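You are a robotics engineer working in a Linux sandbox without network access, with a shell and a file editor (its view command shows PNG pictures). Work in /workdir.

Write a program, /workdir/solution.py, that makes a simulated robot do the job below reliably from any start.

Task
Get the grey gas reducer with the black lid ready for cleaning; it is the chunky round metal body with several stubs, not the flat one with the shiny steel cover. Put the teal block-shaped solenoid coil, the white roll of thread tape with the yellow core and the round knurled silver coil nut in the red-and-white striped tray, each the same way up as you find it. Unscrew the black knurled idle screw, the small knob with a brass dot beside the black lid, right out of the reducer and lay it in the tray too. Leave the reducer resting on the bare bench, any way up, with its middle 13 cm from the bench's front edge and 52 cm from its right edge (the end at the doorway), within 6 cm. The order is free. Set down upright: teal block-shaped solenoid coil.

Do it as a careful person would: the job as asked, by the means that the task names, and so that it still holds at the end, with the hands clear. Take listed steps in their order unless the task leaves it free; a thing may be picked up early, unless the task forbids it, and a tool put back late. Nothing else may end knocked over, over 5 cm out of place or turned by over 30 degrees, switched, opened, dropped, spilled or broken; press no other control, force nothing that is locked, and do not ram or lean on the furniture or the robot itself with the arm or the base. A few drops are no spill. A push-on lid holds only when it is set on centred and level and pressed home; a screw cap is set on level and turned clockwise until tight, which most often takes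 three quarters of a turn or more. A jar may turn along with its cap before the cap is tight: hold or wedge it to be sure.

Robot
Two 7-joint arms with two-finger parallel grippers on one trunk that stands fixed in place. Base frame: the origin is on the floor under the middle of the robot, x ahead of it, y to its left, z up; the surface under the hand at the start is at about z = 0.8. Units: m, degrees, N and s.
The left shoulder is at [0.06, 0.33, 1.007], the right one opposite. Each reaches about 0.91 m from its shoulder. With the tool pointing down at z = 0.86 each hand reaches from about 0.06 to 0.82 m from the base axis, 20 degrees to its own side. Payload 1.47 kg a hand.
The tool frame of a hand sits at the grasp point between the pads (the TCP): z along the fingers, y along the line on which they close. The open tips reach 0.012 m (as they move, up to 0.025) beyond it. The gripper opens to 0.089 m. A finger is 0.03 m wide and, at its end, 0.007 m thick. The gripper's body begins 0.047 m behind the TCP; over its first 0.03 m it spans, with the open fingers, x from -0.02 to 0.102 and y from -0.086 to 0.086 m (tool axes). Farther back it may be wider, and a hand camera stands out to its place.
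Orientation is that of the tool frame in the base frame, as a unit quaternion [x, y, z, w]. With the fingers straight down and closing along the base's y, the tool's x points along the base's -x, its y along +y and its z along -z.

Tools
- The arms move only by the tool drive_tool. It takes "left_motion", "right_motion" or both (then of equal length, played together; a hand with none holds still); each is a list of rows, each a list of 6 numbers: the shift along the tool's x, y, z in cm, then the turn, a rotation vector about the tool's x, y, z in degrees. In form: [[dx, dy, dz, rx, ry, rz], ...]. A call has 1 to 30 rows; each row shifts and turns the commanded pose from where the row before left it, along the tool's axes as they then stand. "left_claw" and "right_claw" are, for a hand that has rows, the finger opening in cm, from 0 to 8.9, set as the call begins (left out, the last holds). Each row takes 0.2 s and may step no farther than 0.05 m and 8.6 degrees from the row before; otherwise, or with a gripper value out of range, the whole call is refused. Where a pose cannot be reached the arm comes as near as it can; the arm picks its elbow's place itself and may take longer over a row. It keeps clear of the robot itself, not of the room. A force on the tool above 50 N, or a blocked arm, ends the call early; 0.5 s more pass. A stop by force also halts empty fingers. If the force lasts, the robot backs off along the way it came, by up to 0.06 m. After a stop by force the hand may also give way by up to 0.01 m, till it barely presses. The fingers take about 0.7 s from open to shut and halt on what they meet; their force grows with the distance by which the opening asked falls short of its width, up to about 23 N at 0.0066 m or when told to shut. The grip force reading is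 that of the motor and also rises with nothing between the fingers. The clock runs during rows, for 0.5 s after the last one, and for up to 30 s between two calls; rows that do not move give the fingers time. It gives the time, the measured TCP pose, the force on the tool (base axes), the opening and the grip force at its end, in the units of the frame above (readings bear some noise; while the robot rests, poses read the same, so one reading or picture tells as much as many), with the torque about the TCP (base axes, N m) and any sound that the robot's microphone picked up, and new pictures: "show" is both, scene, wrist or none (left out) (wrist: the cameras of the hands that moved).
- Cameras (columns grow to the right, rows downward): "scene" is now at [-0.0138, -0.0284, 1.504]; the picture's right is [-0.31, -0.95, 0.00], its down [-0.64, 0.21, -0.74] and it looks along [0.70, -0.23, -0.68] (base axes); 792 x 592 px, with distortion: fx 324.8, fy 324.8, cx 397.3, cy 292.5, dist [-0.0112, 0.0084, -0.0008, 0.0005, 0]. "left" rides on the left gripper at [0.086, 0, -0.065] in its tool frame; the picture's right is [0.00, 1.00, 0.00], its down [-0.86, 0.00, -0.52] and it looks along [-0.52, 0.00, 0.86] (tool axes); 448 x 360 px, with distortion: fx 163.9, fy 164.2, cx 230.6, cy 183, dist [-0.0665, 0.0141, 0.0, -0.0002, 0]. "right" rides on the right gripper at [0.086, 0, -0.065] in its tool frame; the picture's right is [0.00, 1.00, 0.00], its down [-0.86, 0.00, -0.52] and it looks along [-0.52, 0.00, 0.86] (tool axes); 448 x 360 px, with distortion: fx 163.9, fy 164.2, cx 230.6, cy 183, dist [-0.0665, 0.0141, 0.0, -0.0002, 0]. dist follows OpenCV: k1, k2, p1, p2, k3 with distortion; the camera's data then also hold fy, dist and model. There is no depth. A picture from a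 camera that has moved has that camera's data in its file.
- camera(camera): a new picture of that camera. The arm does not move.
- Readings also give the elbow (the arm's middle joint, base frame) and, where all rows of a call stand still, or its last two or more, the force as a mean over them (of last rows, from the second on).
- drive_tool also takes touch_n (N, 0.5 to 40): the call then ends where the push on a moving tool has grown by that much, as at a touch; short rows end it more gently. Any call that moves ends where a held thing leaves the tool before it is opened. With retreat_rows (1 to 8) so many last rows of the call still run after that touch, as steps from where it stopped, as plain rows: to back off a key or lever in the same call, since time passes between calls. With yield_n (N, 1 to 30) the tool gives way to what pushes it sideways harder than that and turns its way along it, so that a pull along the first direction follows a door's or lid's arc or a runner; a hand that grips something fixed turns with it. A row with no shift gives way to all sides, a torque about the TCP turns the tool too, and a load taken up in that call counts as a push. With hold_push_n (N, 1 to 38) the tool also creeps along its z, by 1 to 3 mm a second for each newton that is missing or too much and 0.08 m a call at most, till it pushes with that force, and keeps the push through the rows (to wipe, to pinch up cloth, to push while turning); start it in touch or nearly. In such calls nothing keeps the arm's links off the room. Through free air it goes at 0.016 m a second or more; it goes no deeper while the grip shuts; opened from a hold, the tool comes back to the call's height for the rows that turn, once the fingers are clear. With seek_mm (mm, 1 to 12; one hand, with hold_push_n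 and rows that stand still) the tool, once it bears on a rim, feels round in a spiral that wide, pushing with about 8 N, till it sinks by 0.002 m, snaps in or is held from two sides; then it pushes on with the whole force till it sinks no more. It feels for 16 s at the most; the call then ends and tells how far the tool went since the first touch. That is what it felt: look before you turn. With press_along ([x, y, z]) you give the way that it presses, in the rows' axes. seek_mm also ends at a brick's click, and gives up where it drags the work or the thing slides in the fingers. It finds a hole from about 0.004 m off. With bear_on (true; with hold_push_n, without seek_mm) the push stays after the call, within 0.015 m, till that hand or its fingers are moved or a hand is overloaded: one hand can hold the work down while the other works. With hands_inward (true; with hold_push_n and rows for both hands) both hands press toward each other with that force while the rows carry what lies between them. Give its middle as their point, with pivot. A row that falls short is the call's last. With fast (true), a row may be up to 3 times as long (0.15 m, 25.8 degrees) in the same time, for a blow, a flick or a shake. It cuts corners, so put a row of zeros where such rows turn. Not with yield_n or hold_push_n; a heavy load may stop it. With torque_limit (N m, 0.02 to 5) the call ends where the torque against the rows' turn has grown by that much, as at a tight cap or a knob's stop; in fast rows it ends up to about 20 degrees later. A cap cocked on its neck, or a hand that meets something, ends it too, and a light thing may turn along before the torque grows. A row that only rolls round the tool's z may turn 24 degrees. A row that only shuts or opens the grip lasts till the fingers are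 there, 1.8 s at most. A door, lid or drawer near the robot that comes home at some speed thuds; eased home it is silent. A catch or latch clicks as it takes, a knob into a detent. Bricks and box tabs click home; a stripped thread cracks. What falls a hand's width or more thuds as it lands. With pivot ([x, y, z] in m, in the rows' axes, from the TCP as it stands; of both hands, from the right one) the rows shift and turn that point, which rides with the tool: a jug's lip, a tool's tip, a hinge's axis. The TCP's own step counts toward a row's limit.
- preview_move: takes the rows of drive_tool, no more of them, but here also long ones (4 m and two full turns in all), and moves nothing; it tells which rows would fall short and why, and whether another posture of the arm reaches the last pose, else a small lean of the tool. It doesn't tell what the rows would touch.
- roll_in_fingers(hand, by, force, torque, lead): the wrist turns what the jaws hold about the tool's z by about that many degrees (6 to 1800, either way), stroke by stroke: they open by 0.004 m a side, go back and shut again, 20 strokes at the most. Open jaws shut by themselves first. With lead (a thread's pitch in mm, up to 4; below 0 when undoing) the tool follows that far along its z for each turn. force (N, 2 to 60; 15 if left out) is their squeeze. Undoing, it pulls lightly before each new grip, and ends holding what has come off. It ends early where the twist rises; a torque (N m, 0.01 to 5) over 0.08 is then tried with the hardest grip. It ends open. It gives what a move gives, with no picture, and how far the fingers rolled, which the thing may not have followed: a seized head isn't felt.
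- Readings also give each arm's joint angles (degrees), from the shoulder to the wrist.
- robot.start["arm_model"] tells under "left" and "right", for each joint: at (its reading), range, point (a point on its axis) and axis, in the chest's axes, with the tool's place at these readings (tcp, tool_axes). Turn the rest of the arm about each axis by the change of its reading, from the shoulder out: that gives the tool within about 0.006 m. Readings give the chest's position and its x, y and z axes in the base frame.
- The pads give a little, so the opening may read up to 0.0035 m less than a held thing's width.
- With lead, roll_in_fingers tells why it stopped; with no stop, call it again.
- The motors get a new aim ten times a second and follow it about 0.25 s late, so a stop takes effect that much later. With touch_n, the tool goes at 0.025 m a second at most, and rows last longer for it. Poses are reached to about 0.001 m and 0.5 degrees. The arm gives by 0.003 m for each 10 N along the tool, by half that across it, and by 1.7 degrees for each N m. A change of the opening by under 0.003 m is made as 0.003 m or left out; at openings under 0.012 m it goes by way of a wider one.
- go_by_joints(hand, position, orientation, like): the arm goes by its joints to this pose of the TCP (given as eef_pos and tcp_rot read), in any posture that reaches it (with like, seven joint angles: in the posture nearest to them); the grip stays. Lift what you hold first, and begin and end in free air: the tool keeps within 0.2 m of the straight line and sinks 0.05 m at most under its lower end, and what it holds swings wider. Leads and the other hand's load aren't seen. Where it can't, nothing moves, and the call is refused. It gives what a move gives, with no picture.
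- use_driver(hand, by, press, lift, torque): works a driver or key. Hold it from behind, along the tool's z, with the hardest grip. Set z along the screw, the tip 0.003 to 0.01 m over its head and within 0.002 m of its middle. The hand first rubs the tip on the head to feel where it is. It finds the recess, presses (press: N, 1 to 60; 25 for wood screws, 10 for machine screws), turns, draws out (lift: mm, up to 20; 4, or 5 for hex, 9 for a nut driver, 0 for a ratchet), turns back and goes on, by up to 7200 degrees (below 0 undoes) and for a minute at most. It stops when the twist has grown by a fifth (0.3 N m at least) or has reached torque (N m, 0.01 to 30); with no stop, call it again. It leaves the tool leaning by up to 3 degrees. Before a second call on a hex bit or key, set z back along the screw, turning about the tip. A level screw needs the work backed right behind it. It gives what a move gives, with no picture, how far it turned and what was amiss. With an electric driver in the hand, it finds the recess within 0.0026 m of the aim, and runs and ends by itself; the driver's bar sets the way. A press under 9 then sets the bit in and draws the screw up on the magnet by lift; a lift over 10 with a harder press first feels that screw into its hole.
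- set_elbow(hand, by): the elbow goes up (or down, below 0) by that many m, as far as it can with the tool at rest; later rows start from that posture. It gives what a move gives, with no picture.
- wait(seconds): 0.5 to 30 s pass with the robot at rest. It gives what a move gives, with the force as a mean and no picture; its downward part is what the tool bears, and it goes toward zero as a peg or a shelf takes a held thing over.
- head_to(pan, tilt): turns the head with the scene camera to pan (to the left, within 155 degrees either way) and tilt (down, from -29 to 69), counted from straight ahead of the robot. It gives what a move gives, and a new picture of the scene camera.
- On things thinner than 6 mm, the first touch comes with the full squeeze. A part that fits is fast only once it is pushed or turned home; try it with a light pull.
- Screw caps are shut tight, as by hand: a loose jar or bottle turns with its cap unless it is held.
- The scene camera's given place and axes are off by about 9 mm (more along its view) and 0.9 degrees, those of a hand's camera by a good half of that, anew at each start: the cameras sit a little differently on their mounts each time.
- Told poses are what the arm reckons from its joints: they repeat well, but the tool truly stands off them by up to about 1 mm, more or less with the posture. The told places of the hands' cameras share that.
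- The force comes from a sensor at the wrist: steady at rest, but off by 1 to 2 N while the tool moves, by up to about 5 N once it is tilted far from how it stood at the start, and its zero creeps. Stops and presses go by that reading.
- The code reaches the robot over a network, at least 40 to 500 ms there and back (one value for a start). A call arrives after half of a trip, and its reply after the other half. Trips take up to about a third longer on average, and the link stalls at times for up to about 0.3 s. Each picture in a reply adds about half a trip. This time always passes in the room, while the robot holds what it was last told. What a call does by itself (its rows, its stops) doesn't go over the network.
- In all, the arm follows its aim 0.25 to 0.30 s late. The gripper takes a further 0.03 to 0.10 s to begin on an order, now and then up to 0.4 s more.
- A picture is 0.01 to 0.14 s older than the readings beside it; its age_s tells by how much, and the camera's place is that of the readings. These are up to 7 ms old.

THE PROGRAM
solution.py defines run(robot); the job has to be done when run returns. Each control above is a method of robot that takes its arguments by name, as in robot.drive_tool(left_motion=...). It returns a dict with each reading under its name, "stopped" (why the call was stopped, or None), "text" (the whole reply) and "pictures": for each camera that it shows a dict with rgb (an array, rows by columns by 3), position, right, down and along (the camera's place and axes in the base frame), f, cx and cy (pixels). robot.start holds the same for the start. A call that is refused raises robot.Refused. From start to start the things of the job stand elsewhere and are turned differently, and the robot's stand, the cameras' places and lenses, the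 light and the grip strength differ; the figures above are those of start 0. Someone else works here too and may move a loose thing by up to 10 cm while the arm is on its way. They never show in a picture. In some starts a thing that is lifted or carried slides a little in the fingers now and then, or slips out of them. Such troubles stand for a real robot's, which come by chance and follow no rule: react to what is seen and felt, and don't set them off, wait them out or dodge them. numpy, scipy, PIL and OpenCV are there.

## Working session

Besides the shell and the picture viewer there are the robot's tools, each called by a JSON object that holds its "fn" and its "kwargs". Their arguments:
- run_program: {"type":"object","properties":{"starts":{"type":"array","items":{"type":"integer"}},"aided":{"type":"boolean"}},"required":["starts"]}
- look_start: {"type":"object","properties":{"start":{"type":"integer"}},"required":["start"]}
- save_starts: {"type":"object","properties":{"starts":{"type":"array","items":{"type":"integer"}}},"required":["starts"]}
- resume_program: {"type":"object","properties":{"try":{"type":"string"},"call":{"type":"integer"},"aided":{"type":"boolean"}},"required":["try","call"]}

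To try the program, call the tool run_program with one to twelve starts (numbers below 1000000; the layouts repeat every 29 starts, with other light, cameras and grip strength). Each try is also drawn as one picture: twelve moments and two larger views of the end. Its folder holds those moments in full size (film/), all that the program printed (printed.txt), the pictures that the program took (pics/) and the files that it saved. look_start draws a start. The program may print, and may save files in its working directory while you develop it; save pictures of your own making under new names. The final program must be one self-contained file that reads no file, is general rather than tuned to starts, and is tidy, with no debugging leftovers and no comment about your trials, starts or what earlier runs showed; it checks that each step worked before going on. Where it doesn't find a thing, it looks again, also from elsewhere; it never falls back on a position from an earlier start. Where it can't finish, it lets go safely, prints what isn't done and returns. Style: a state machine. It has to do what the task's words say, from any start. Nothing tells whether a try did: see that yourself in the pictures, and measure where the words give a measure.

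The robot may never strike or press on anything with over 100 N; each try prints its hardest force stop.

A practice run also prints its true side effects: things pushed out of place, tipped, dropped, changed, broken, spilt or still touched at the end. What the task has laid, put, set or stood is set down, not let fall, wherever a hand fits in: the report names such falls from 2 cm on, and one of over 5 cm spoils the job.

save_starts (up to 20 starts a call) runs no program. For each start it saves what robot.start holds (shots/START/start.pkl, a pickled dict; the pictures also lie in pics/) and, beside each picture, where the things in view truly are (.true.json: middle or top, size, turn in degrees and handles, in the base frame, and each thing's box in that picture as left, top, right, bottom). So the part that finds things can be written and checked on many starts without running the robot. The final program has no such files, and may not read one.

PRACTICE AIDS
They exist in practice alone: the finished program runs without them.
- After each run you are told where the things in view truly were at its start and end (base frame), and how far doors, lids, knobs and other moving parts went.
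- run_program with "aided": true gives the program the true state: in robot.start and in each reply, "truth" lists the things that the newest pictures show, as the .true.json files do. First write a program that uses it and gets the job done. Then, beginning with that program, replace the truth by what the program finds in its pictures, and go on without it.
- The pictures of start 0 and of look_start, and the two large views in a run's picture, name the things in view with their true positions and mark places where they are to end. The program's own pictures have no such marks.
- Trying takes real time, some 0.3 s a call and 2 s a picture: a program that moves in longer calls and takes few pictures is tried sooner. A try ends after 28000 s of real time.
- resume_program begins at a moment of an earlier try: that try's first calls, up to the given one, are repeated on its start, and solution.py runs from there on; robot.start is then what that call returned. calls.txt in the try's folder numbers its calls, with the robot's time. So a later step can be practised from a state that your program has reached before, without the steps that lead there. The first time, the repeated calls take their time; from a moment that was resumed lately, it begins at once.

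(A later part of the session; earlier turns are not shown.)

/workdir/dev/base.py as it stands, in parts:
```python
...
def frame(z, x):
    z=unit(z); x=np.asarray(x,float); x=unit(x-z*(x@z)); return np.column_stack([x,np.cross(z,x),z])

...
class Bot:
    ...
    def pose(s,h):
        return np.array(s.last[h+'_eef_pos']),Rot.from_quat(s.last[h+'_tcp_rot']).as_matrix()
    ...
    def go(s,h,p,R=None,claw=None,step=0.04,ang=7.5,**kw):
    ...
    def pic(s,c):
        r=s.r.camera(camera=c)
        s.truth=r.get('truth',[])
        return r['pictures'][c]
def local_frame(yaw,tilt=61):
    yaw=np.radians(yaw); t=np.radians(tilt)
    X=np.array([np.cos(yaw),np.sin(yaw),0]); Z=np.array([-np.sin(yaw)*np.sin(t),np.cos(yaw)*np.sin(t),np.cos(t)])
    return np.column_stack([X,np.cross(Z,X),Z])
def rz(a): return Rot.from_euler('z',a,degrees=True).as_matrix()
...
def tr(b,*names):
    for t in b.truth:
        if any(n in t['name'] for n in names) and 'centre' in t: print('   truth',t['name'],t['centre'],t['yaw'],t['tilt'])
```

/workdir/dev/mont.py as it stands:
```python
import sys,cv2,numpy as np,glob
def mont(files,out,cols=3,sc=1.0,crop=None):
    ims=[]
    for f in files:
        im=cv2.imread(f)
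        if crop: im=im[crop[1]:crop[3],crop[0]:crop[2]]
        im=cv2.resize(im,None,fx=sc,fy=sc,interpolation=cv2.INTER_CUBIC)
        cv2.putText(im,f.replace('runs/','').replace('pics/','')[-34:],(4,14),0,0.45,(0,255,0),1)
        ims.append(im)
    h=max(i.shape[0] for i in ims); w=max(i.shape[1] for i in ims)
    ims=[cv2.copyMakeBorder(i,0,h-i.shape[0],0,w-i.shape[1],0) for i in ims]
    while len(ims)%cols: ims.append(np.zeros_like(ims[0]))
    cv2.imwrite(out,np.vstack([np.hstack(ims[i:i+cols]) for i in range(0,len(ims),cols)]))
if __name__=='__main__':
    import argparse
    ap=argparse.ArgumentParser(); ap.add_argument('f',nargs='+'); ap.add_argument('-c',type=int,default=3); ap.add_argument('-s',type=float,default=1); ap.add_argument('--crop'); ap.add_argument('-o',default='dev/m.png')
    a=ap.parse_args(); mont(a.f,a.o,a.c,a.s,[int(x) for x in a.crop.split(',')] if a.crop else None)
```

{"fn": "run_program", "kwargs": {"starts": [9], "aided": true}}

```text
start 9: the program ran to its end; ended at 48 s after 33 calls; force stops 0; side effects: none; picture: runs/006_start9/film.png
truly, at the start (base frame, m): teal solenoid coil middle [0.545, -0.052, 0.825], turned -125.0 degrees; striped card tray top [0.36, -0.12, 0.802], turned -90.0 degrees; thread tape spool middle [0.531, 0.036, 0.813], turned 76.0 degrees; knurled coil nut middle [0.605, -0.11, 0.811], turned -90.0 degrees; black-lidded gas reducer middle [0.683, 0.032, 0.857], turned 168.0 degrees; bench front strip top [0.36, 0.23, 0.8], turned -90.0 degrees; striped card tray middle [0.36, -0.12, 0.81], turned -90.0 degrees; hex key middle [0.525, -0.181, 0.807], turned -88.0 degrees; black knurled idle screw middle [0.607, 0.019, 0.912], turned 168.0 degrees; green screwdriver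 middle [0.562, -0.266, 0.817], turned -107.0 degrees; 19 mm spanner middle [0.655, -0.238, 0.809], turned -87.0 degrees
truly, at the end (base frame, m): teal solenoid coil middle [0.545, -0.052, 0.825], turned -125.0 degrees; striped card tray top [0.36, -0.12, 0.802], turned -90.0 degrees; thread tape spool middle [0.531, 0.036, 0.813], turned 76.0 degrees; knurled coil nut middle [0.605, -0.11, 0.811], turned -90.0 degrees; black-lidded gas reducer middle [0.363, 0.12, 0.852], turned 167.0 degrees; bench front strip top [0.36, 0.23, 0.8], turned -90.0 degrees; black knurled idle screw middle [0.287, 0.108, 0.907], turned 167.0 degrees; striped card tray middle [0.36, -0.12, 0.81], turned -90.0 degrees; hex key middle [0.525, -0.181, 0.807], turned -88.0 degrees; green screwdriver middle [0.562, -0.266, 0.817], turned -107.0 degrees; 19 mm spanner middle [0.655, -0.238, 0.809], turned -87.0 degrees
truly, parts that move: pliers jaw turns from 0 (shut) to 32 (open) degrees: 0 at the start, 0 to 0 on the way, 0 at the end
.5, -0.3] T [-0.02, -0.1, -0.07] open 0.0889 0.0 J [140.6, -70.1, -105.4, 101.7, -15.0, 22.1, -156.2]
go right [0.675 0.015 0.897] err [ 0.3  1.2 -0. ] 0.53 F [-0.4, -0.4, -0.4] T [0.0, -0.09, -0.07] open 0.0889 0.0 J [147.6, -71.8, -108.3, 97.3, -16.3, 19.6, -155.2]
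claw right 5.0 F [-0.3, 0.0, 2.1] T [0.07, -0.04, -0.04] open 0.0751 21.4
go right [0.675 0.017 0.901] err [ 0.1  0.  -2.9] 0.11 F [-0.6, 1.6, -1.3] T [0.23, -0.15, -0.02] open 0.0751 21.9 J [147.4, -71.8, -108.1, 97.4, -16.3, 19.7, -155.2]
[-1.1, 2.3, -2.1] [0.15, -0.19, -0.02]
   truth black-lidded gas reducer [0.683, 0.032, 0.858] 168.0 61
go right [0.675 0.017 0.906] err [ 0.5 -1.1 -4.6] 1.34 F [0.4, 0.0, -13.4] T [-0.55, 0.09, 0.02] open 0.0749 21.7 J [147.8, -70.3, -108.5, 97.1, -16.2, 20.6, -153.9]
[-0.4, -0.2, -13.9] [-0.51, 0.04, -0.06]
   truth black-lidded gas reducer [0.684, 0.03, 0.86] 168.0 59
go right [0.675 0.017 0.913] err [-0.4 -1.4  2.5] 0.59 F [-0.5, -0.6, -13.9] T [-0.48, 0.03, -0.07] open 0.0749 21.8 J [146.4, -70.8, -106.6, 98.0, -16.2, 20.2, -154.3]
[-0.4, -0.6, -14.1] [-0.47, 0.03, -0.06]
   truth black-lidded gas reducer [0.682, 0.032, 0.875] 168.0 61
go right [0.675 0.017 0.928] err [-0.7  1.1  4.3] 0.34 F [-0.5, -0.5, -14.0] T [-0.49, 0.01, -0.09] open 0.0749 21.4 J [146.9, -67.5, -106.8, 97.9, -12.2, 20.8, -154.9]
[-0.5, -0.3, -13.9] [-0.5, 0.02, -0.09]
   truth black-lidded gas reducer [0.682, 0.034, 0.891] 168.0 60
go right [0.405 0.017 0.928] err [-0.1  0.4 -0.3] 0.52 F [-0.4, -0.5, -14.2] T [-0.47, 0.03, -0.07] open 0.0749 22.3 J [122.7, -50.2, -93.5, 155.1, -15.7, -13.8, -141.5]
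   truth black-lidded gas reducer [0.413, 0.033, 0.887] 168.0 60
go right [0.355 0.107 0.928] err [-0.1  0.3 -0.8] 0.34 F [-0.7, -0.6, -13.6] T [-0.5, 0.02, -0.08] open 0.0749 22.1 J [148.5, -40.0, -99.1, 151.4, -5.0, -27.4, -134.3]
   truth black-lidded gas reducer [0.363, 0.122, 0.887] 168.0 60
go right [0.355 0.107 0.894] err [ 0.4 -0.5  0. ] 0.16 F [-0.3, -0.6, -13.8] T [-0.5, 0.06, -0.04] open 0.0749 22.1 J [155.0, -44.7, -106.8, 151.2, -5.2, -32.6, -139.3]
   truth black-lidded gas reducer [0.363, 0.121, 0.853] 168.0 60
claw right 8.9 F [1.6, -0.7, 0.2] T [0.0, 0.0, 0.06] open 0.0889 0.2
   truth black-lidded gas reducer [0.363, 0.12, 0.853] 168.0 61
go right [0.335 0.013 0.949] err [-0.2 -0.2 -0.5] 0.15 F [-0.4, -0.2, -0.5] T [-0.01, -0.09, -0.06] open 0.0889 0.0 J [111.8, -44.2, -78.9, 166.5, -15.0, -18.2, -132.7]
   truth black-lidded gas reducer [0.363, 0.12, 0.852] 167.0 61
```

```bash
cd /workdir; d=$(ls -d runs/* | tail -1); cat $d/printed.txt; python3 dev/mont.py $d/pics/0*right.png -c 4 -s 0.9
```

```text
go left [0.3  0.45 1.15] err [-0.4  0.1  0.1] 0.36 F [0.1, -0.4, 0.1] T [0.03, 0.0, 0.0] open 0.0889 0.1 J [51.7, -58.4, -34.1, 116.0, -31.3, 113.8, -161.7]
go right [ 0.55 -0.12  1.05] err [-0.1  0.  -0.7] 0.21 F [-0.4, -0.5, -1.2] T [0.06, -0.1, -0.06] open 0.0889 0.1 J [101.7, -51.6, -79.9, 127.7, 6.4, 30.9, -161.5]
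go right [ 0.658 -0.066  0.943] err [-0.2 -0.8  0.9] 0.26 F [-0.2, -0.5, -0.2] T [-0.03, -0.08, -0.05] open 0.0889 0.1 J [131.7, -67.0, -101.5, 106.4, -13.4, 26.2, -156.8]
go right [ 0.668 -0.019  0.916] err [ 0.4  0.  -0.1] 0.24 F [-0.5, -0.5, -0.3] T [-0.02, -0.1, -0.07] open 0.0889 0.0 J [140.6, -70.1, -105.4, 101.7, -15.0, 22.1, -156.2]
go right [0.675 0.015 0.897] err [ 0.3  1.2 -0. ] 0.53 F [-0.4, -0.4, -0.4] T [0.0, -0.09, -0.07] open 0.0889 0.0 J [147.6, -71.8, -108.3, 97.3, -16.3, 19.6, -155.2]
claw right 5.0 F [-0.3, 0.0, 2.1] T [0.07, -0.04, -0.04] open 0.0751 21.4
go right [0.675 0.017 0.901] err [ 0.1  0.  -2.9] 0.11 F [-0.6, 1.6, -1.3] T [0.23, -0.15, -0.02] open 0.0751 21.9 J [147.4, -71.8, -108.1, 97.4, -16.3, 19.7, -155.2]
[-1.1, 2.3, -2.1] [0.15, -0.19, -0.02]
   truth black-lidded gas reducer [0.683, 0.032, 0.858] 168.0 61
go right [0.675 0.017 0.906] err [ 0.5 -1.1 -4.6] 1.34 F [0.4, 0.0, -13.4] T [-0.55, 0.09, 0.02] open 0.0749 21.7 J [147.8, -70.3, -108.5, 97.1, -16.2, 20.6, -153.9]
[-0.4, -0.2, -13.9] [-0.51, 0.04, -0.06]
   truth black-lidded gas reducer [0.684, 0.03, 0.86] 168.0 59
go right [0.675 0.017 0.913] err [-0.4 -1.4  2.5] 0.59 F [-0.5, -0.6, -13.9] T [-0.48, 0.03, -0.07] open 0.0749 21.8 J [146.4, -70.8, -106.6, 98.0, -16.2, 20.2, -154.3]
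[-0.4, -0.6, -14.1] [-0.47, 0.03, -0.06]
   truth black-lidded gas reducer [0.682, 0.032, 0.875] 168.0 61
go right [0.675 0.017 0.928] err [-0.7  1.1  4.3] 0.34 F [-0.5, -0.5, -14.0] T [-0.49, 0.01, -0.09] open 0.0749 21.4 J [146.9, -67.5, -106.8, 97.9, -12.2, 20.8, -154.9]
[-0.5, -0.3, -13.9] [-0.5, 0.02, -0.09]
   truth black-lidded gas reducer [0.682, 0.034, 0.891] 168.0 60
go right [0.405 0.017 0.928] err [-0.1  0.4 -0.3] 0.52 F [-0.4, -0.5, -14.2] T [-0.47, 0.03, -0.07] open 0.0749 22.3 J [122.7, -50.2, -93.5, 155.1, -15.7, -13.8, -141.5]
   truth black-lidded gas reducer [0.413, 0.033, 0.887] 168.0 60
go right [0.355 0.107 0.928] err [-0.1  0.3 -0.8] 0.34 F [-0.7, -0.6, -13.6] T [-0.5, 0.02, -0.08] open 0.0749 22.1 J [148.5, -40.0, -99.1, 151.4, -5.0, -27.4, -134.3]
   truth black-lidded gas reducer [0.363, 0.122, 0.887] 168.0 60
go right [0.355 0.107 0.894] err [ 0.4 -0.5  0. ] 0.16 F [-0.3, -0.6, -13.8] T [-0.5, 0.06, -0.04] open 0.0749 22.1 J [155.0, -44.7, -106.8, 151.2, -5.2, -32.6, -139.3]
   truth black-lidded gas reducer [0.363, 0.121, 0.853] 168.0 60
claw right 8.9 F [1.6, -0.7, 0.2] T [0.0, 0.0, 0.06] open 0.0889 0.2
   truth black-lidded gas reducer [0.363, 0.12, 0.853] 168.0 61
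go right [0.335 0.013 0.949] err [-0.2 -0.2 -0.5] 0.15 F [-0.4, -0.2, -0.5] T [-0.01, -0.09, -0.06] open 0.0889 0.0 J [111.8, -44.2, -78.9, 166.5, -15.0, -18.2, -132.7]
   truth black-lidded gas reducer [0.363, 0.12, 0.852] 167.0 61
```

View /workdir/dev/m.png

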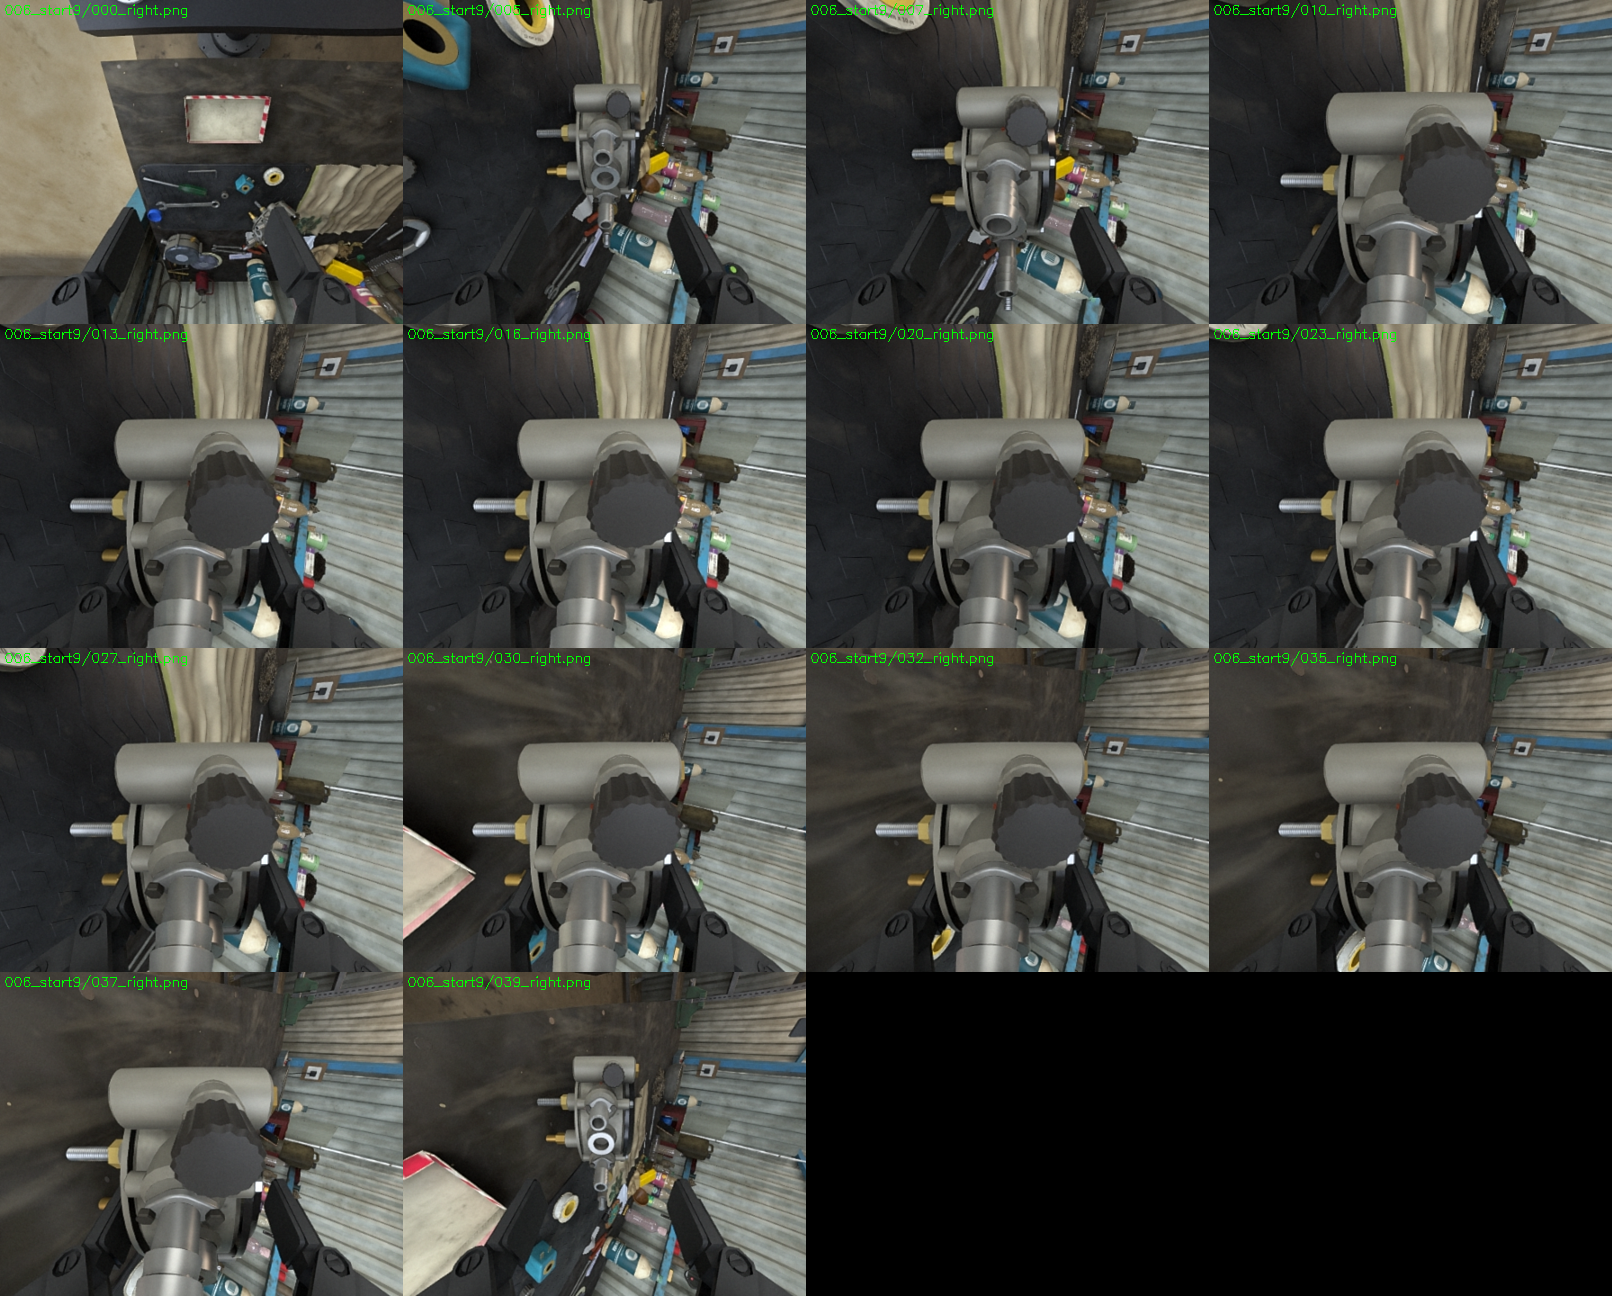

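```bash
cd /workdir; cat > dev/e4.py <<'E'
def run(robot):
    b=Bot(robot)
    C=np.array([0.683,0.032,0.857]); L=local_frame(168)
    W=lambda *l: C+L@np.array(l)/1000
    b.go('left',[0.3,0.45,1.15])
    h='right'
    R0=frame(-L[:,2],L[:,0]); R=R0@rz(20+35)
    b.go(h,[0.55,-0.12,1.05],R,claw=3.0)
    b.go(h,W(71.8,-34.2,130),R); b.pic(h)
    b.go(h,W(71.8,-34.2,100),R,step=0.02); b.pic(h)
    b.go(h,W(71.8,-34.2,79),R,step=0.005,touch_n=3); b.pic(h)
    for by in (-70,-70,-140,-280):
        r=robot.roll_in_fingers(hand=h,by=by,force=15,lead=-1.0); b.last=r
        p,Rr=b.pose(h)
        print('ROLL',by,[l for l in r['text'].split('\n') if not l.startswith(('left','chest','head'))], np.round((p-C)@L*1000,1), np.degrees(Rot.from_matrix(R0.T@Rr).as_rotvec()).round(1))
        print({k:v for k,v in r.items() if not k.startswith(('left','right','chest','head','text','truth'))})
        b.pic(h); tr(b,'reducer','idle')
        b.go(h,p,R)
E
cat dev/base.py dev/e4.py > solution.py
```

```text
(no output)
```

{"fn": "run_program", "kwargs": {"starts": [9], "aided": true}}

```text
start 9: the program ran to its end; ended at 107 s after 20 calls; force stops 0; side effects: none; picture: runs/007_start9/film.png
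truly, at the start (base frame, m): teal solenoid coil middle [0.545, -0.052, 0.825], turned -125.0 degrees; striped card tray top [0.36, -0.12, 0.802], turned -90.0 degrees; thread tape spool middle [0.531, 0.036, 0.813], turned 76.0 degrees; knurled coil nut middle [0.605, -0.11, 0.811], turned -90.0 degrees; black-lidded gas reducer middle [0.683, 0.032, 0.857], turned 168.0 degrees; bench front strip top [0.36, 0.23, 0.8], turned -90.0 degrees; striped card tray middle [0.36, -0.12, 0.81], turned -90.0 degrees; hex key middle [0.525, -0.181, 0.807], turned -88.0 degrees; black knurled idle screw middle [0.607, 0.019, 0.912], turned 168.0 degrees; green screwdriver middle [0.562, -0.266, 0.817], turned -107.0 degrees; 19 mm spanner middle [0.655, -0.238, 0.809], turned -87.0 degrees
truly, at the end (base frame, m): teal solenoid coil middle [0.545, -0.052, 0.825], turned -125.0 degrees; striped card tray top [0.36, -0.12, 0.802], turned -90.0 degrees; thread tape spool middle [0.531, 0.036, 0.813], turned 76.0 degrees; knurled coil nut middle [0.605, -0.11, 0.811], turned -90.0 degrees; black-lidded gas reducer middle [0.677, 0.033, 0.857], turned 169.0 degrees; bench front strip top [0.36, 0.23, 0.8], turned -90.0 degrees; black knurled idle screw middle [0.601, 0.018, 0.913], turned 12.0 degrees; hex key middle [0.525, -0.181, 0.807], turned -88.0 degrees; green screwdriver middle [0.562, -0.266, 0.817], turned -107.0 degrees; 19 mm spanner middle [0.655, -0.238, 0.809], turned -87.0 degrees; striped card tray middle [0.36, -0.12, 0.81], turned -90.0 degrees; black hose elbow middle [0.835, 0.139, 0.811], turned -90.0 degrees; 10 mm spanner middle [0.938, -0.076, 0.803], turned -96.0 degrees; orange pliers middle [0.962, 0.085, 0.806], turned -128.0 degrees; blue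 jar lid middle [0.705, -0.362, 0.813], turned -90.0 degrees; pliers jaw middle [0.972, 0.056, 0.806], turned to 0.0 degrees (shut 0.0, open 32.0)
truly, parts that move: pliers jaw turns from 0 (shut) to 32 (open) degrees: 0 at the start, 0 to 0 on the way, 0 at the end
, 0.861, 0.494, 0.119]', 'right_force: [-0.4, -0.6, -0.3]', 'right_mean force: [-0.55, -0.45, -0.36]', 'right_torque: [0.0, -0.08, -0.05]', 'right_opening: 0.0289', 'right_grip_force: 0.1', 'right_joint angles: [133.2, -73.5, -100.5, 115.1, -38.5, 17.4, -150.6]', 'right_elbow: [0.2919, -0.5009, 1.0809]', 'fingers rolled: -70.0', 'strokes: 2'] [ 70.8 -35.3  79.9] [ -0.1   0.  -15.2]
{'stopped': None, 'time_s': 31.2, 'fingers rolled': -70.0, 'strokes': 2, 'pictures': {}}
   truth black-lidded gas reducer [0.682, 0.032, 0.857] 168.0 61
   truth black knurled idle screw [0.606, 0.019, 0.912] -34.0 61
go right [ 0.603 -0.005  0.927] err [-0.1  0.1  0.5] 0.25 F [-0.3, 0.0, 0.2] T [-0.09, -0.06, -0.06] open 0.0289 0.0 J [135.1, -62.9, -103.4, 117.6, -10.7, 12.5, -100.1]
ROLL -140 ['time_s: 53.0', 'right_eef_pos: [0.6023, -0.005, 0.9263]', 'right_tcp_rot: [0.344, 0.791, 0.496, -0.102]', 'right_force: [-0.5, -0.4, -0.2]', 'right_mean force: [-0.62, -0.54, -0.56]', 'right_torque: [-0.04, -0.09, -0.09]', 'right_opening: 0.0291', 'right_grip_force: 0.1', 'right_joint angles: [134.1, -68.0, -102.2, 116.5, -25.7, 14.6, -109.2]', 'right_elbow: [0.289, -0.492, 1.106]', 'fingers rolled: -140.0', 'strokes: 3'] [ 71.2 -34.9  79.9] [ 0.2  0.  35.1]
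{'stopped': None, 'time_s': 53.0, 'fingers rolled': -140.0, 'strokes': 3, 'pictures': {}}
   truth black-lidded gas reducer [0.681, 0.033, 0.857] 167.0 61
   truth black knurled idle screw [0.605, 0.02, 0.912] 111.0 61
go right [ 0.602 -0.005  0.926] err [-0.9  0.6  0.4] 0.31 F [-1.1, 0.3, -0.3] T [0.03, -0.11, -0.06] open 0.0291 0.1 J [134.5, -65.6, -102.8, 117.3, -17.5, 13.4, -95.5]
ROLL -280 ['time_s: 103.7', 'right_eef_pos: [0.5998, -0.0087, 0.9307]', 'right_tcp_rot: [0.194, 0.841, 0.504, -0.013]', 'right_force: [-0.2, -0.4, -0.4]', 'right_mean force: [-0.39, -0.45, -0.56]', 'right_torque: [-0.01, -0.06, -0.05]', 'right_opening: 0.0489', 'right_grip_force: 0.0', 'right_joint angles: [132.0, -76.1, -98.5, 115.0, -44.2, 20.4, -117.1]', 'right_elbow: [0.29, -0.5081, 1.0699]', 'fingers rolled: -280.0', 'strokes: 5'] [ 72.9 -36.8  85.7] [ 0.5  0.4 14.2]
{'stopped': None, 'time_s': 103.7, 'fingers rolled': -280.0, 'strokes': 5, 'pictures': {}}
   truth black-lidded gas reducer [0.677, 0.033, 0.857] 169.0 61
   truth black knurled idle screw [0.601, 0.018, 0.913] 12.0 61
go right [ 0.6   -0.009  0.931] err [-0.2  0.9 -0.3] 0.3 F [0.1, -1.2, -0.1] T [0.01, -0.05, 0.0] open 0.0489 0.1 J [132.8, -69.6, -101.2, 117.1, -29.5, 15.3, -86.7]
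```

```bash
cd /workdir; d=$(ls -d runs/* | tail -1); cat $d/printed.txt; python3 dev/mont.py $d/pics/0*right.png -c 4 -s 1.8 --crop 120,140,340,360
```

```text
go left [0.3  0.45 1.15] err [-0.2  0.3 -0.4] 0.36 F [0.1, -0.5, 0.0] T [0.07, -0.01, 0.01] open 0.0889 0.1 J [51.7, -58.4, -34.2, 116.0, -31.3, 113.7, -161.8]
go right [ 0.55 -0.12  1.05] err [ 0.  -0.1  0.2] 0.31 F [-0.5, -0.5, -0.2] T [-0.03, -0.09, -0.08] open 0.0296 0.0 J [90.5, -14.5, -80.1, 123.1, 58.2, 50.9, -140.8]
go right [ 0.593 -0.048  0.95 ] err [0.4 1.  0.4] 0.37 F [-0.5, -0.6, -0.2] T [-0.03, -0.1, -0.08] open 0.0296 0.0 J [136.0, -34.1, -111.9, 117.7, 53.9, 28.6, -146.0]
go right [ 0.598 -0.022  0.935] err [-0.  -0.5 -0.2] 0.21 F [-0.4, -0.4, -0.5] T [0.0, -0.1, -0.07] open 0.0296 0.0 J [142.6, -36.7, -115.1, 115.6, 54.5, 24.9, -146.3]
go right [ 0.602 -0.004  0.925] err [-0.1 -0.1 -0.5] 0.3 F [-0.7, -0.7, -0.2] T [0.01, -0.09, -0.03] open 0.0296 0.1 J [146.5, -39.7, -116.2, 113.8, 53.6, 21.9, -146.1]
ROLL -70 ['time_s: 20.1', 'right_eef_pos: [0.6036, -0.0047, 0.9269]', 'right_tcp_rot: [-0.019, 0.862, 0.493, 0.117]', 'right_force: [-0.3, -0.3, -0.3]', 'right_mean force: [-0.41, -0.45, -0.19]', 'right_torque: [-0.02, -0.08, -0.06]', 'right_opening: 0.0289', 'right_grip_force: 0.1', 'right_joint angles: [135.4, -62.6, -103.5, 117.2, -9.4, 12.9, -170.9]', 'right_elbow: [0.2849, -0.4799, 1.1311]', 'fingers rolled: -70.0', 'strokes: 2'] [ 70.  -35.7  79.7] [  0.1  -0.1 -14.6]
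{'stopped': None, 'time_s': 20.1, 'fingers rolled': -70.0, 'strokes': 2, 'pictures': {}}
   truth black-lidded gas reducer [0.682, 0.032, 0.857] 168.0 61
   truth black knurled idle screw [0.606, 0.019, 0.912] -138.0 61
go right [ 0.604 -0.005  0.927] err [-0.2 -0.1  0. ] 0.51 F [-0.5, -0.5, -0.7] T [0.03, -0.11, -0.07] open 0.0289 0.0 J [137.0, -56.9, -104.7, 117.1, 10.8, 13.2, -116.9]
ROLL -70 ['time_s: 31.2', 'right_eef_pos: [0.6028, -0.0049, 0.9266]', 'right_tcp_rot: [-0.024, 0.861, 0.494, 0.119]', 'right_force: [-0.4, -0.6, -0.3]', 'right_mean force: [-0.55, -0.45, -0.36]', 'right_torque: [0.0, -0.08, -0.05]', 'right_opening: 0.0289', 'right_grip_force: 0.1', 'right_joint angles: [133.2, -73.5, -100.5, 115.1, -38.5, 17.4, -150.6]', 'right_elbow: [0.2919, -0.5009, 1.0809]', 'fingers rolled: -70.0', 'strokes: 2'] [ 70.8 -35.3  79.9] [ -0.1   0.  -15.2]
{'stopped': None, 'time_s': 31.2, 'fingers rolled': -70.0, 'strokes': 2, 'pictures': {}}
   truth black-lidded gas reducer [0.682, 0.032, 0.857] 168.0 61
   truth black knurled idle screw [0.606, 0.019, 0.912] -34.0 61
go right [ 0.603 -0.005  0.927] err [-0.1  0.1  0.5] 0.25 F [-0.3, 0.0, 0.2] T [-0.09, -0.06, -0.06] open 0.0289 0.0 J [135.1, -62.9, -103.4, 117.6, -10.7, 12.5, -100.1]
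ROLL -140 ['time_s: 53.0', 'right_eef_pos: [0.6023, -0.005, 0.9263]', 'right_tcp_rot: [0.344, 0.791, 0.496, -0.102]', 'right_force: [-0.5, -0.4, -0.2]', 'right_mean force: [-0.62, -0.54, -0.56]', 'right_torque: [-0.04, -0.09, -0.09]', 'right_opening: 0.0291', 'right_grip_force: 0.1', 'right_joint angles: [134.1, -68.0, -102.2, 116.5, -25.7, 14.6, -109.2]', 'right_elbow: [0.289, -0.492, 1.106]', 'fingers rolled: -140.0', 'strokes: 3'] [ 71.2 -34.9  79.9] [ 0.2  0.  35.1]
{'stopped': None, 'time_s': 53.0, 'fingers rolled': -140.0, 'strokes': 3, 'pictures': {}}
   truth black-lidded gas reducer [0.681, 0.033, 0.857] 167.0 61
   truth black knurled idle screw [0.605, 0.02, 0.912] 111.0 61
go right [ 0.602 -0.005  0.926] err [-0.9  0.6  0.4] 0.31 F [-1.1, 0.3, -0.3] T [0.03, -0.11, -0.06] open 0.0291 0.1 J [134.5, -65.6, -102.8, 117.3, -17.5, 13.4, -95.5]
ROLL -280 ['time_s: 103.7', 'right_eef_pos: [0.5998, -0.0087, 0.9307]', 'right_tcp_rot: [0.194, 0.841, 0.504, -0.013]', 'right_force: [-0.2, -0.4, -0.4]', 'right_mean force: [-0.39, -0.45, -0.56]', 'right_torque: [-0.01, -0.06, -0.05]', 'right_opening: 0.0489', 'right_grip_force: 0.0', 'right_joint angles: [132.0, -76.1, -98.5, 115.0, -44.2, 20.4, -117.1]', 'right_elbow: [0.29, -0.5081, 1.0699]', 'fingers rolled: -280.0', 'strokes: 5'] [ 72.9 -36.8  85.7] [ 0.5  0.4 14.2]
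{'stopped': None, 'time_s': 103.7, 'fingers rolled': -280.0, 'strokes': 5, 'pictures': {}}
   truth black-lidded gas reducer [0.677, 0.033, 0.857] 169.0 61
   truth black knurled idle screw [0.601, 0.018, 0.913] 12.0 61
go right [ 0.6   -0.009  0.931] err [-0.2  0.9 -0.3] 0.3 F [0.1, -1.2, -0.1] T [0.01, -0.05, 0.0] open 0.0489 0.1 J [132.8, -69.6, -101.2, 117.1, -29.5, 15.3, -86.7]
```

View /workdir/dev/m.png

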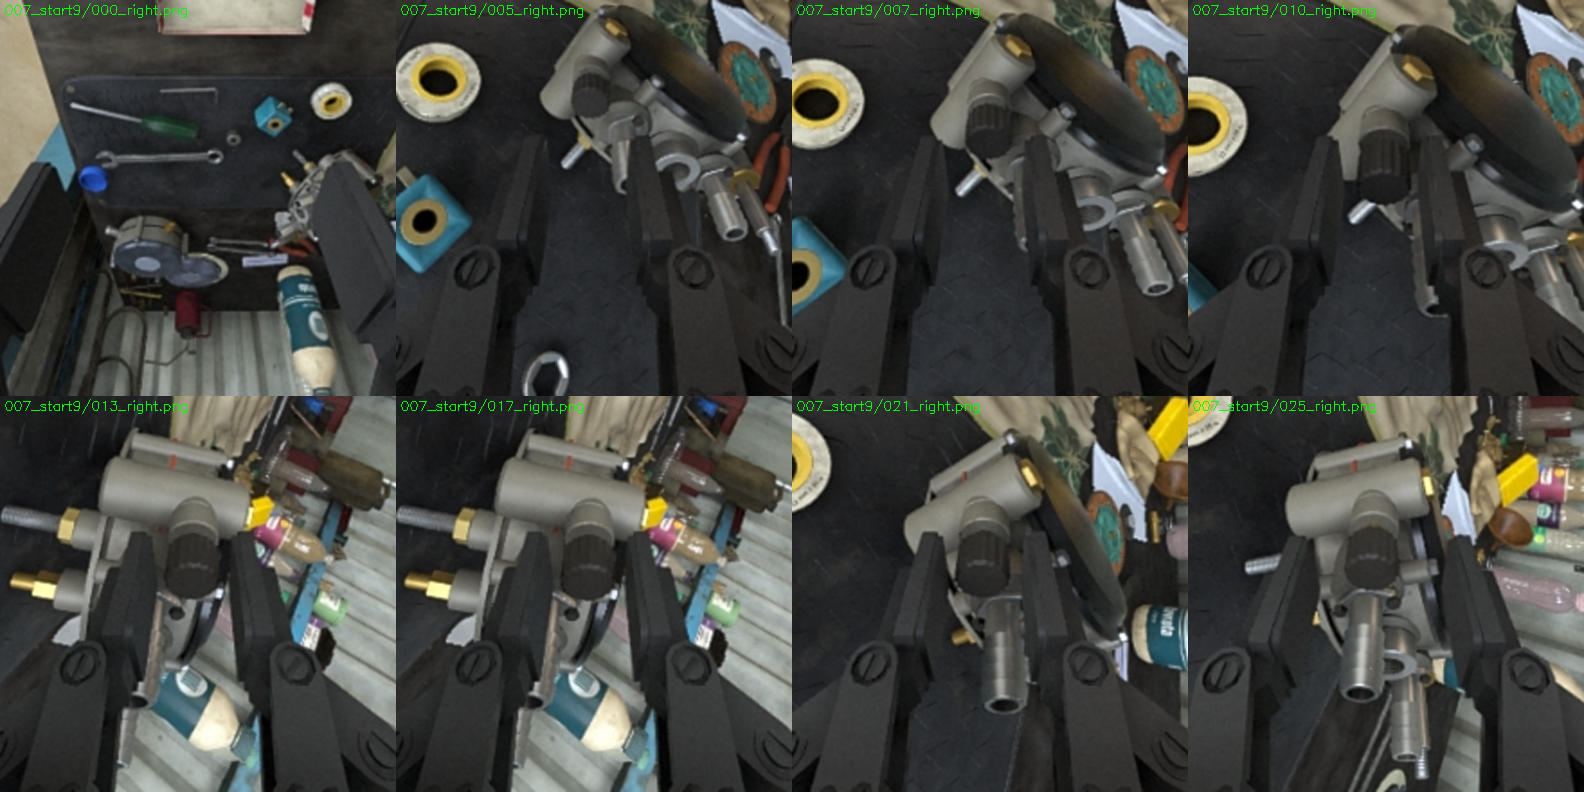

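```bash
cd /workdir; cat > dev/e5.py <<'E'
def run(robot):
    b=Bot(robot)
    C=np.array([0.683,0.032,0.857]); L=local_frame(168)
    W=lambda *l: C+L@np.array(l)/1000
    b.go('left',[0.3,0.45,1.15])
    h='right'
    R0=frame(-L[:,2],L[:,0]); R=R0@rz(20)
    b.go(h,[0.55,-0.12,1.05],R,claw=2.7)
    b.go(h,W(71.8,-34.2,130),R)
    b.go(h,W(71.8,-34.2,100),R,step=0.02); b.pic(h)
    b.go(h,W(71.8,-34.2,80),R,step=0.005,touch_n=3); b.pic(h)
    Z=[0]*6
    def d(rows,claw=None,**k):
        a={'right_motion':rows}
        if claw is not None: a['right_claw']=claw
        b.last=r=robot.drive_tool(**a,**k); p,Rr=b.pose(h)
        f=np.array(r.get('right_mean force',r['right_force']))
        return f"t{r['time_s']} p{np.round((p-C)@L*1000,1)} r{np.degrees(Rot.from_matrix(R.T@Rr).as_rotvec()).round(1)} F{np.round(f@L,1)} T{np.round(np.array(r['right_torque'])@L,2)} o{r['right_opening']} g{r['right_grip_force']} {r['stopped'] or ''} {r.get('sound','')}"
    print(d([[0,0,0,0,0,15]]*2+[Z]*3))
    for i in range(40):
        print(i,'close',d([Z]*4,1.0))
        print(i,'roll ',d([[0,0,-0.005,0,0,-20]]*3+[Z]*3))
        if i%4==0 or i>30:
            b.pic(h); tr(b,'reducer','idle')
        print(i,'open ',d([Z]*2+[[0,0,0,0,0,20]]*3+[Z]*2,2.7))
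E
cat dev/base.py dev/e5.py > solution.py
```

```text
(no output)
```

{"fn": "run_program", "kwargs": {"starts": [9], "aided": true}}

```text
start 9: the program ran to its end; ended at 286 s after 145 calls; force stops 0; side effects: none; picture: runs/008_start9/film.png
truly, at the start (base frame, m): teal solenoid coil middle [0.545, -0.052, 0.825], turned -125.0 degrees; striped card tray top [0.36, -0.12, 0.802], turned -90.0 degrees; thread tape spool middle [0.531, 0.036, 0.813], turned 76.0 degrees; knurled coil nut middle [0.605, -0.11, 0.811], turned -90.0 degrees; black-lidded gas reducer middle [0.683, 0.032, 0.857], turned 168.0 degrees; bench front strip top [0.36, 0.23, 0.8], turned -90.0 degrees; striped card tray middle [0.36, -0.12, 0.81], turned -90.0 degrees; hex key middle [0.525, -0.181, 0.807], turned -88.0 degrees; black knurled idle screw middle [0.607, 0.019, 0.912], turned 168.0 degrees; green screwdriver middle [0.562, -0.266, 0.817], turned -107.0 degrees; 19 mm spanner middle [0.655, -0.238, 0.809], turned -87.0 degrees
truly, at the end (base frame, m): teal solenoid coil middle [0.545, -0.052, 0.825], turned -125.0 degrees; striped card tray top [0.36, -0.12, 0.802], turned -90.0 degrees; thread tape spool middle [0.531, 0.036, 0.813], turned 76.0 degrees; knurled coil nut middle [0.605, -0.11, 0.811], turned -90.0 degrees; black-lidded gas reducer middle [0.681, 0.033, 0.857], turned 168.0 degrees; bench front strip top [0.36, 0.23, 0.8], turned -90.0 degrees; black knurled idle screw middle [0.603, 0.014, 0.915], turned 26.0 degrees; hex key middle [0.525, -0.181, 0.807], turned -88.0 degrees; green screwdriver middle [0.562, -0.266, 0.817], turned -107.0 degrees; 19 mm spanner middle [0.655, -0.238, 0.809], turned -87.0 degrees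; striped card tray middle [0.36, -0.12, 0.81], turned -90.0 degrees; black hose elbow middle [0.835, 0.139, 0.811], turned -90.0 degrees; 10 mm spanner middle [0.938, -0.076, 0.803], turned -96.0 degrees; blue jar lid middle [0.705, -0.362, 0.813], turned -90.0 degrees; orange pliers middle [0.962, 0.085, 0.806], turned -128.0 degrees; pliers jaw middle [0.972, 0.056, 0.806], turned to 0.0 degrees (shut 0.0, open 32.0)
truly, parts that move: pliers jaw turns from 0 (shut) to 32 (open) degrees: 0 at the start, 0 to 0 on the way, 0 at the end
 
   truth black-lidded gas reducer [0.681, 0.033, 0.857] 168.0 61
   truth black knurled idle screw [0.604, 0.015, 0.915] 125.0 61
34 open  t250.1 p[ 72.3 -35.1  90.9] r[-0.1 -0.3 30. ] F[0.1 0.6 0.2] T[-0.01  0.09  0.04] o0.0273 g0.0  
35 close t252.0 p[ 72.7 -34.6  90.8] r[-0.2 -0.2 29.9] F[0.8 0.8 0.5] T[-0.05  0.11  0.05] o0.0187 g16.7  
35 roll  t254.1 p[ 72.1 -35.7  91.1] r[  0.2  -0.  -29.9] F[0.3 0.4 0.2] T[-0.01  0.11  0.04] o0.0187 g16.6  
   truth black-lidded gas reducer [0.681, 0.033, 0.857] 168.0 61
   truth black knurled idle screw [0.604, 0.015, 0.915] 167.0 61
35 open  t257.2 p[ 72.3 -35.6  91.1] r[-0.1 -0.2 30.1] F[0.3 0.6 0.2] T[-0.01  0.09  0.04] o0.0268 g0.0  
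36 close t259.1 p[ 72.8 -35.1  91. ] r[-0.1 -0.2 30.1] F[0.8 0.8 0.6] T[-0.02  0.09  0.05] o0.0187 g17.3  
36 roll  t261.2 p[ 72.5 -35.5  91.2] r[  0.   -0.1 -30.1] F[0.3 0.1 0.2] T[0.03 0.14 0.05] o0.0187 g17.4  
   truth black-lidded gas reducer [0.681, 0.033, 0.857] 168.0 61
   truth black knurled idle screw [0.604, 0.015, 0.915] -155.0 61
36 open  t264.4 p[ 72.2 -35.   91.2] r[-0.   0.  30.2] F[0.4 0.7 0.3] T[-0.06  0.15  0.04] o0.0268 g0.0  
37 close t266.5 p[ 72.5 -34.9  91.2] r[-0.2  0.  30.2] F[1.1 0.9 0.6] T[-0.01  0.13  0.03] o0.0179 g17.2  
37 roll  t268.6 p[ 72.3 -35.4  91.4] r[ -0.1  -0.2 -30.3] F[-0.5 -0.7 -1.8] T[0.07 0.15 0.05] o0.0179 g17.3  
   truth black-lidded gas reducer [0.681, 0.033, 0.857] 168.0 61
   truth black knurled idle screw [0.604, 0.015, 0.915] -55.0 61
37 open  t271.6 p[ 72.9 -35.5  91.5] r[-0.1 -0.2 30.1] F[0.4 0.8 0.5] T[-0.03  0.11  0.04] o0.0273 g0.2  
38 close t273.6 p[ 73.1 -35.3  91.6] r[-0.2 -0.1 30. ] F[1.  1.  0.7] T[-0.05  0.11  0.03] o0.0187 g16.9  
38 roll  t275.7 p[ 73.  -35.6  91.8] r[  0.   -0.1 -30.1] F[0.3 0.7 0.4] T[-0.04  0.11  0.05] o0.0187 g16.5  
   truth black-lidded gas reducer [0.681, 0.033, 0.857] 168.0 61
   truth black knurled idle screw [0.603, 0.015, 0.915] -13.0 61
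38 open  t278.8 p[ 72.5 -35.6  91.7] r[-0.4  0.1 29.9] F[0.2 0.8 0.2] T[-0.05  0.09  0.03] o0.0268 g0.1  
39 close t280.7 p[ 73.1 -35.1  91.7] r[-0.4  0.  29.8] F[1.  1.  0.8] T[-0.05  0.12  0.04] o0.0187 g17.6  
39 roll  t282.8 p[ 72.9 -35.4  91.9] r[ -0.2  -0.  -30.4] F[-0.8 -0.5 -1.6] T[0.03 0.13 0.04] o0.0187 g17.7  
   truth black-lidded gas reducer [0.681, 0.033, 0.857] 168.0 61
   truth black knurled idle screw [0.603, 0.014, 0.915] 26.0 61
39 open  t285.9 p[ 72.4 -35.1  92. ] r[ 0.1 -0.  29.9] F[0.4 1.1 0.2] T[-0.05  0.09  0.04] o0.0268 g0.0
```

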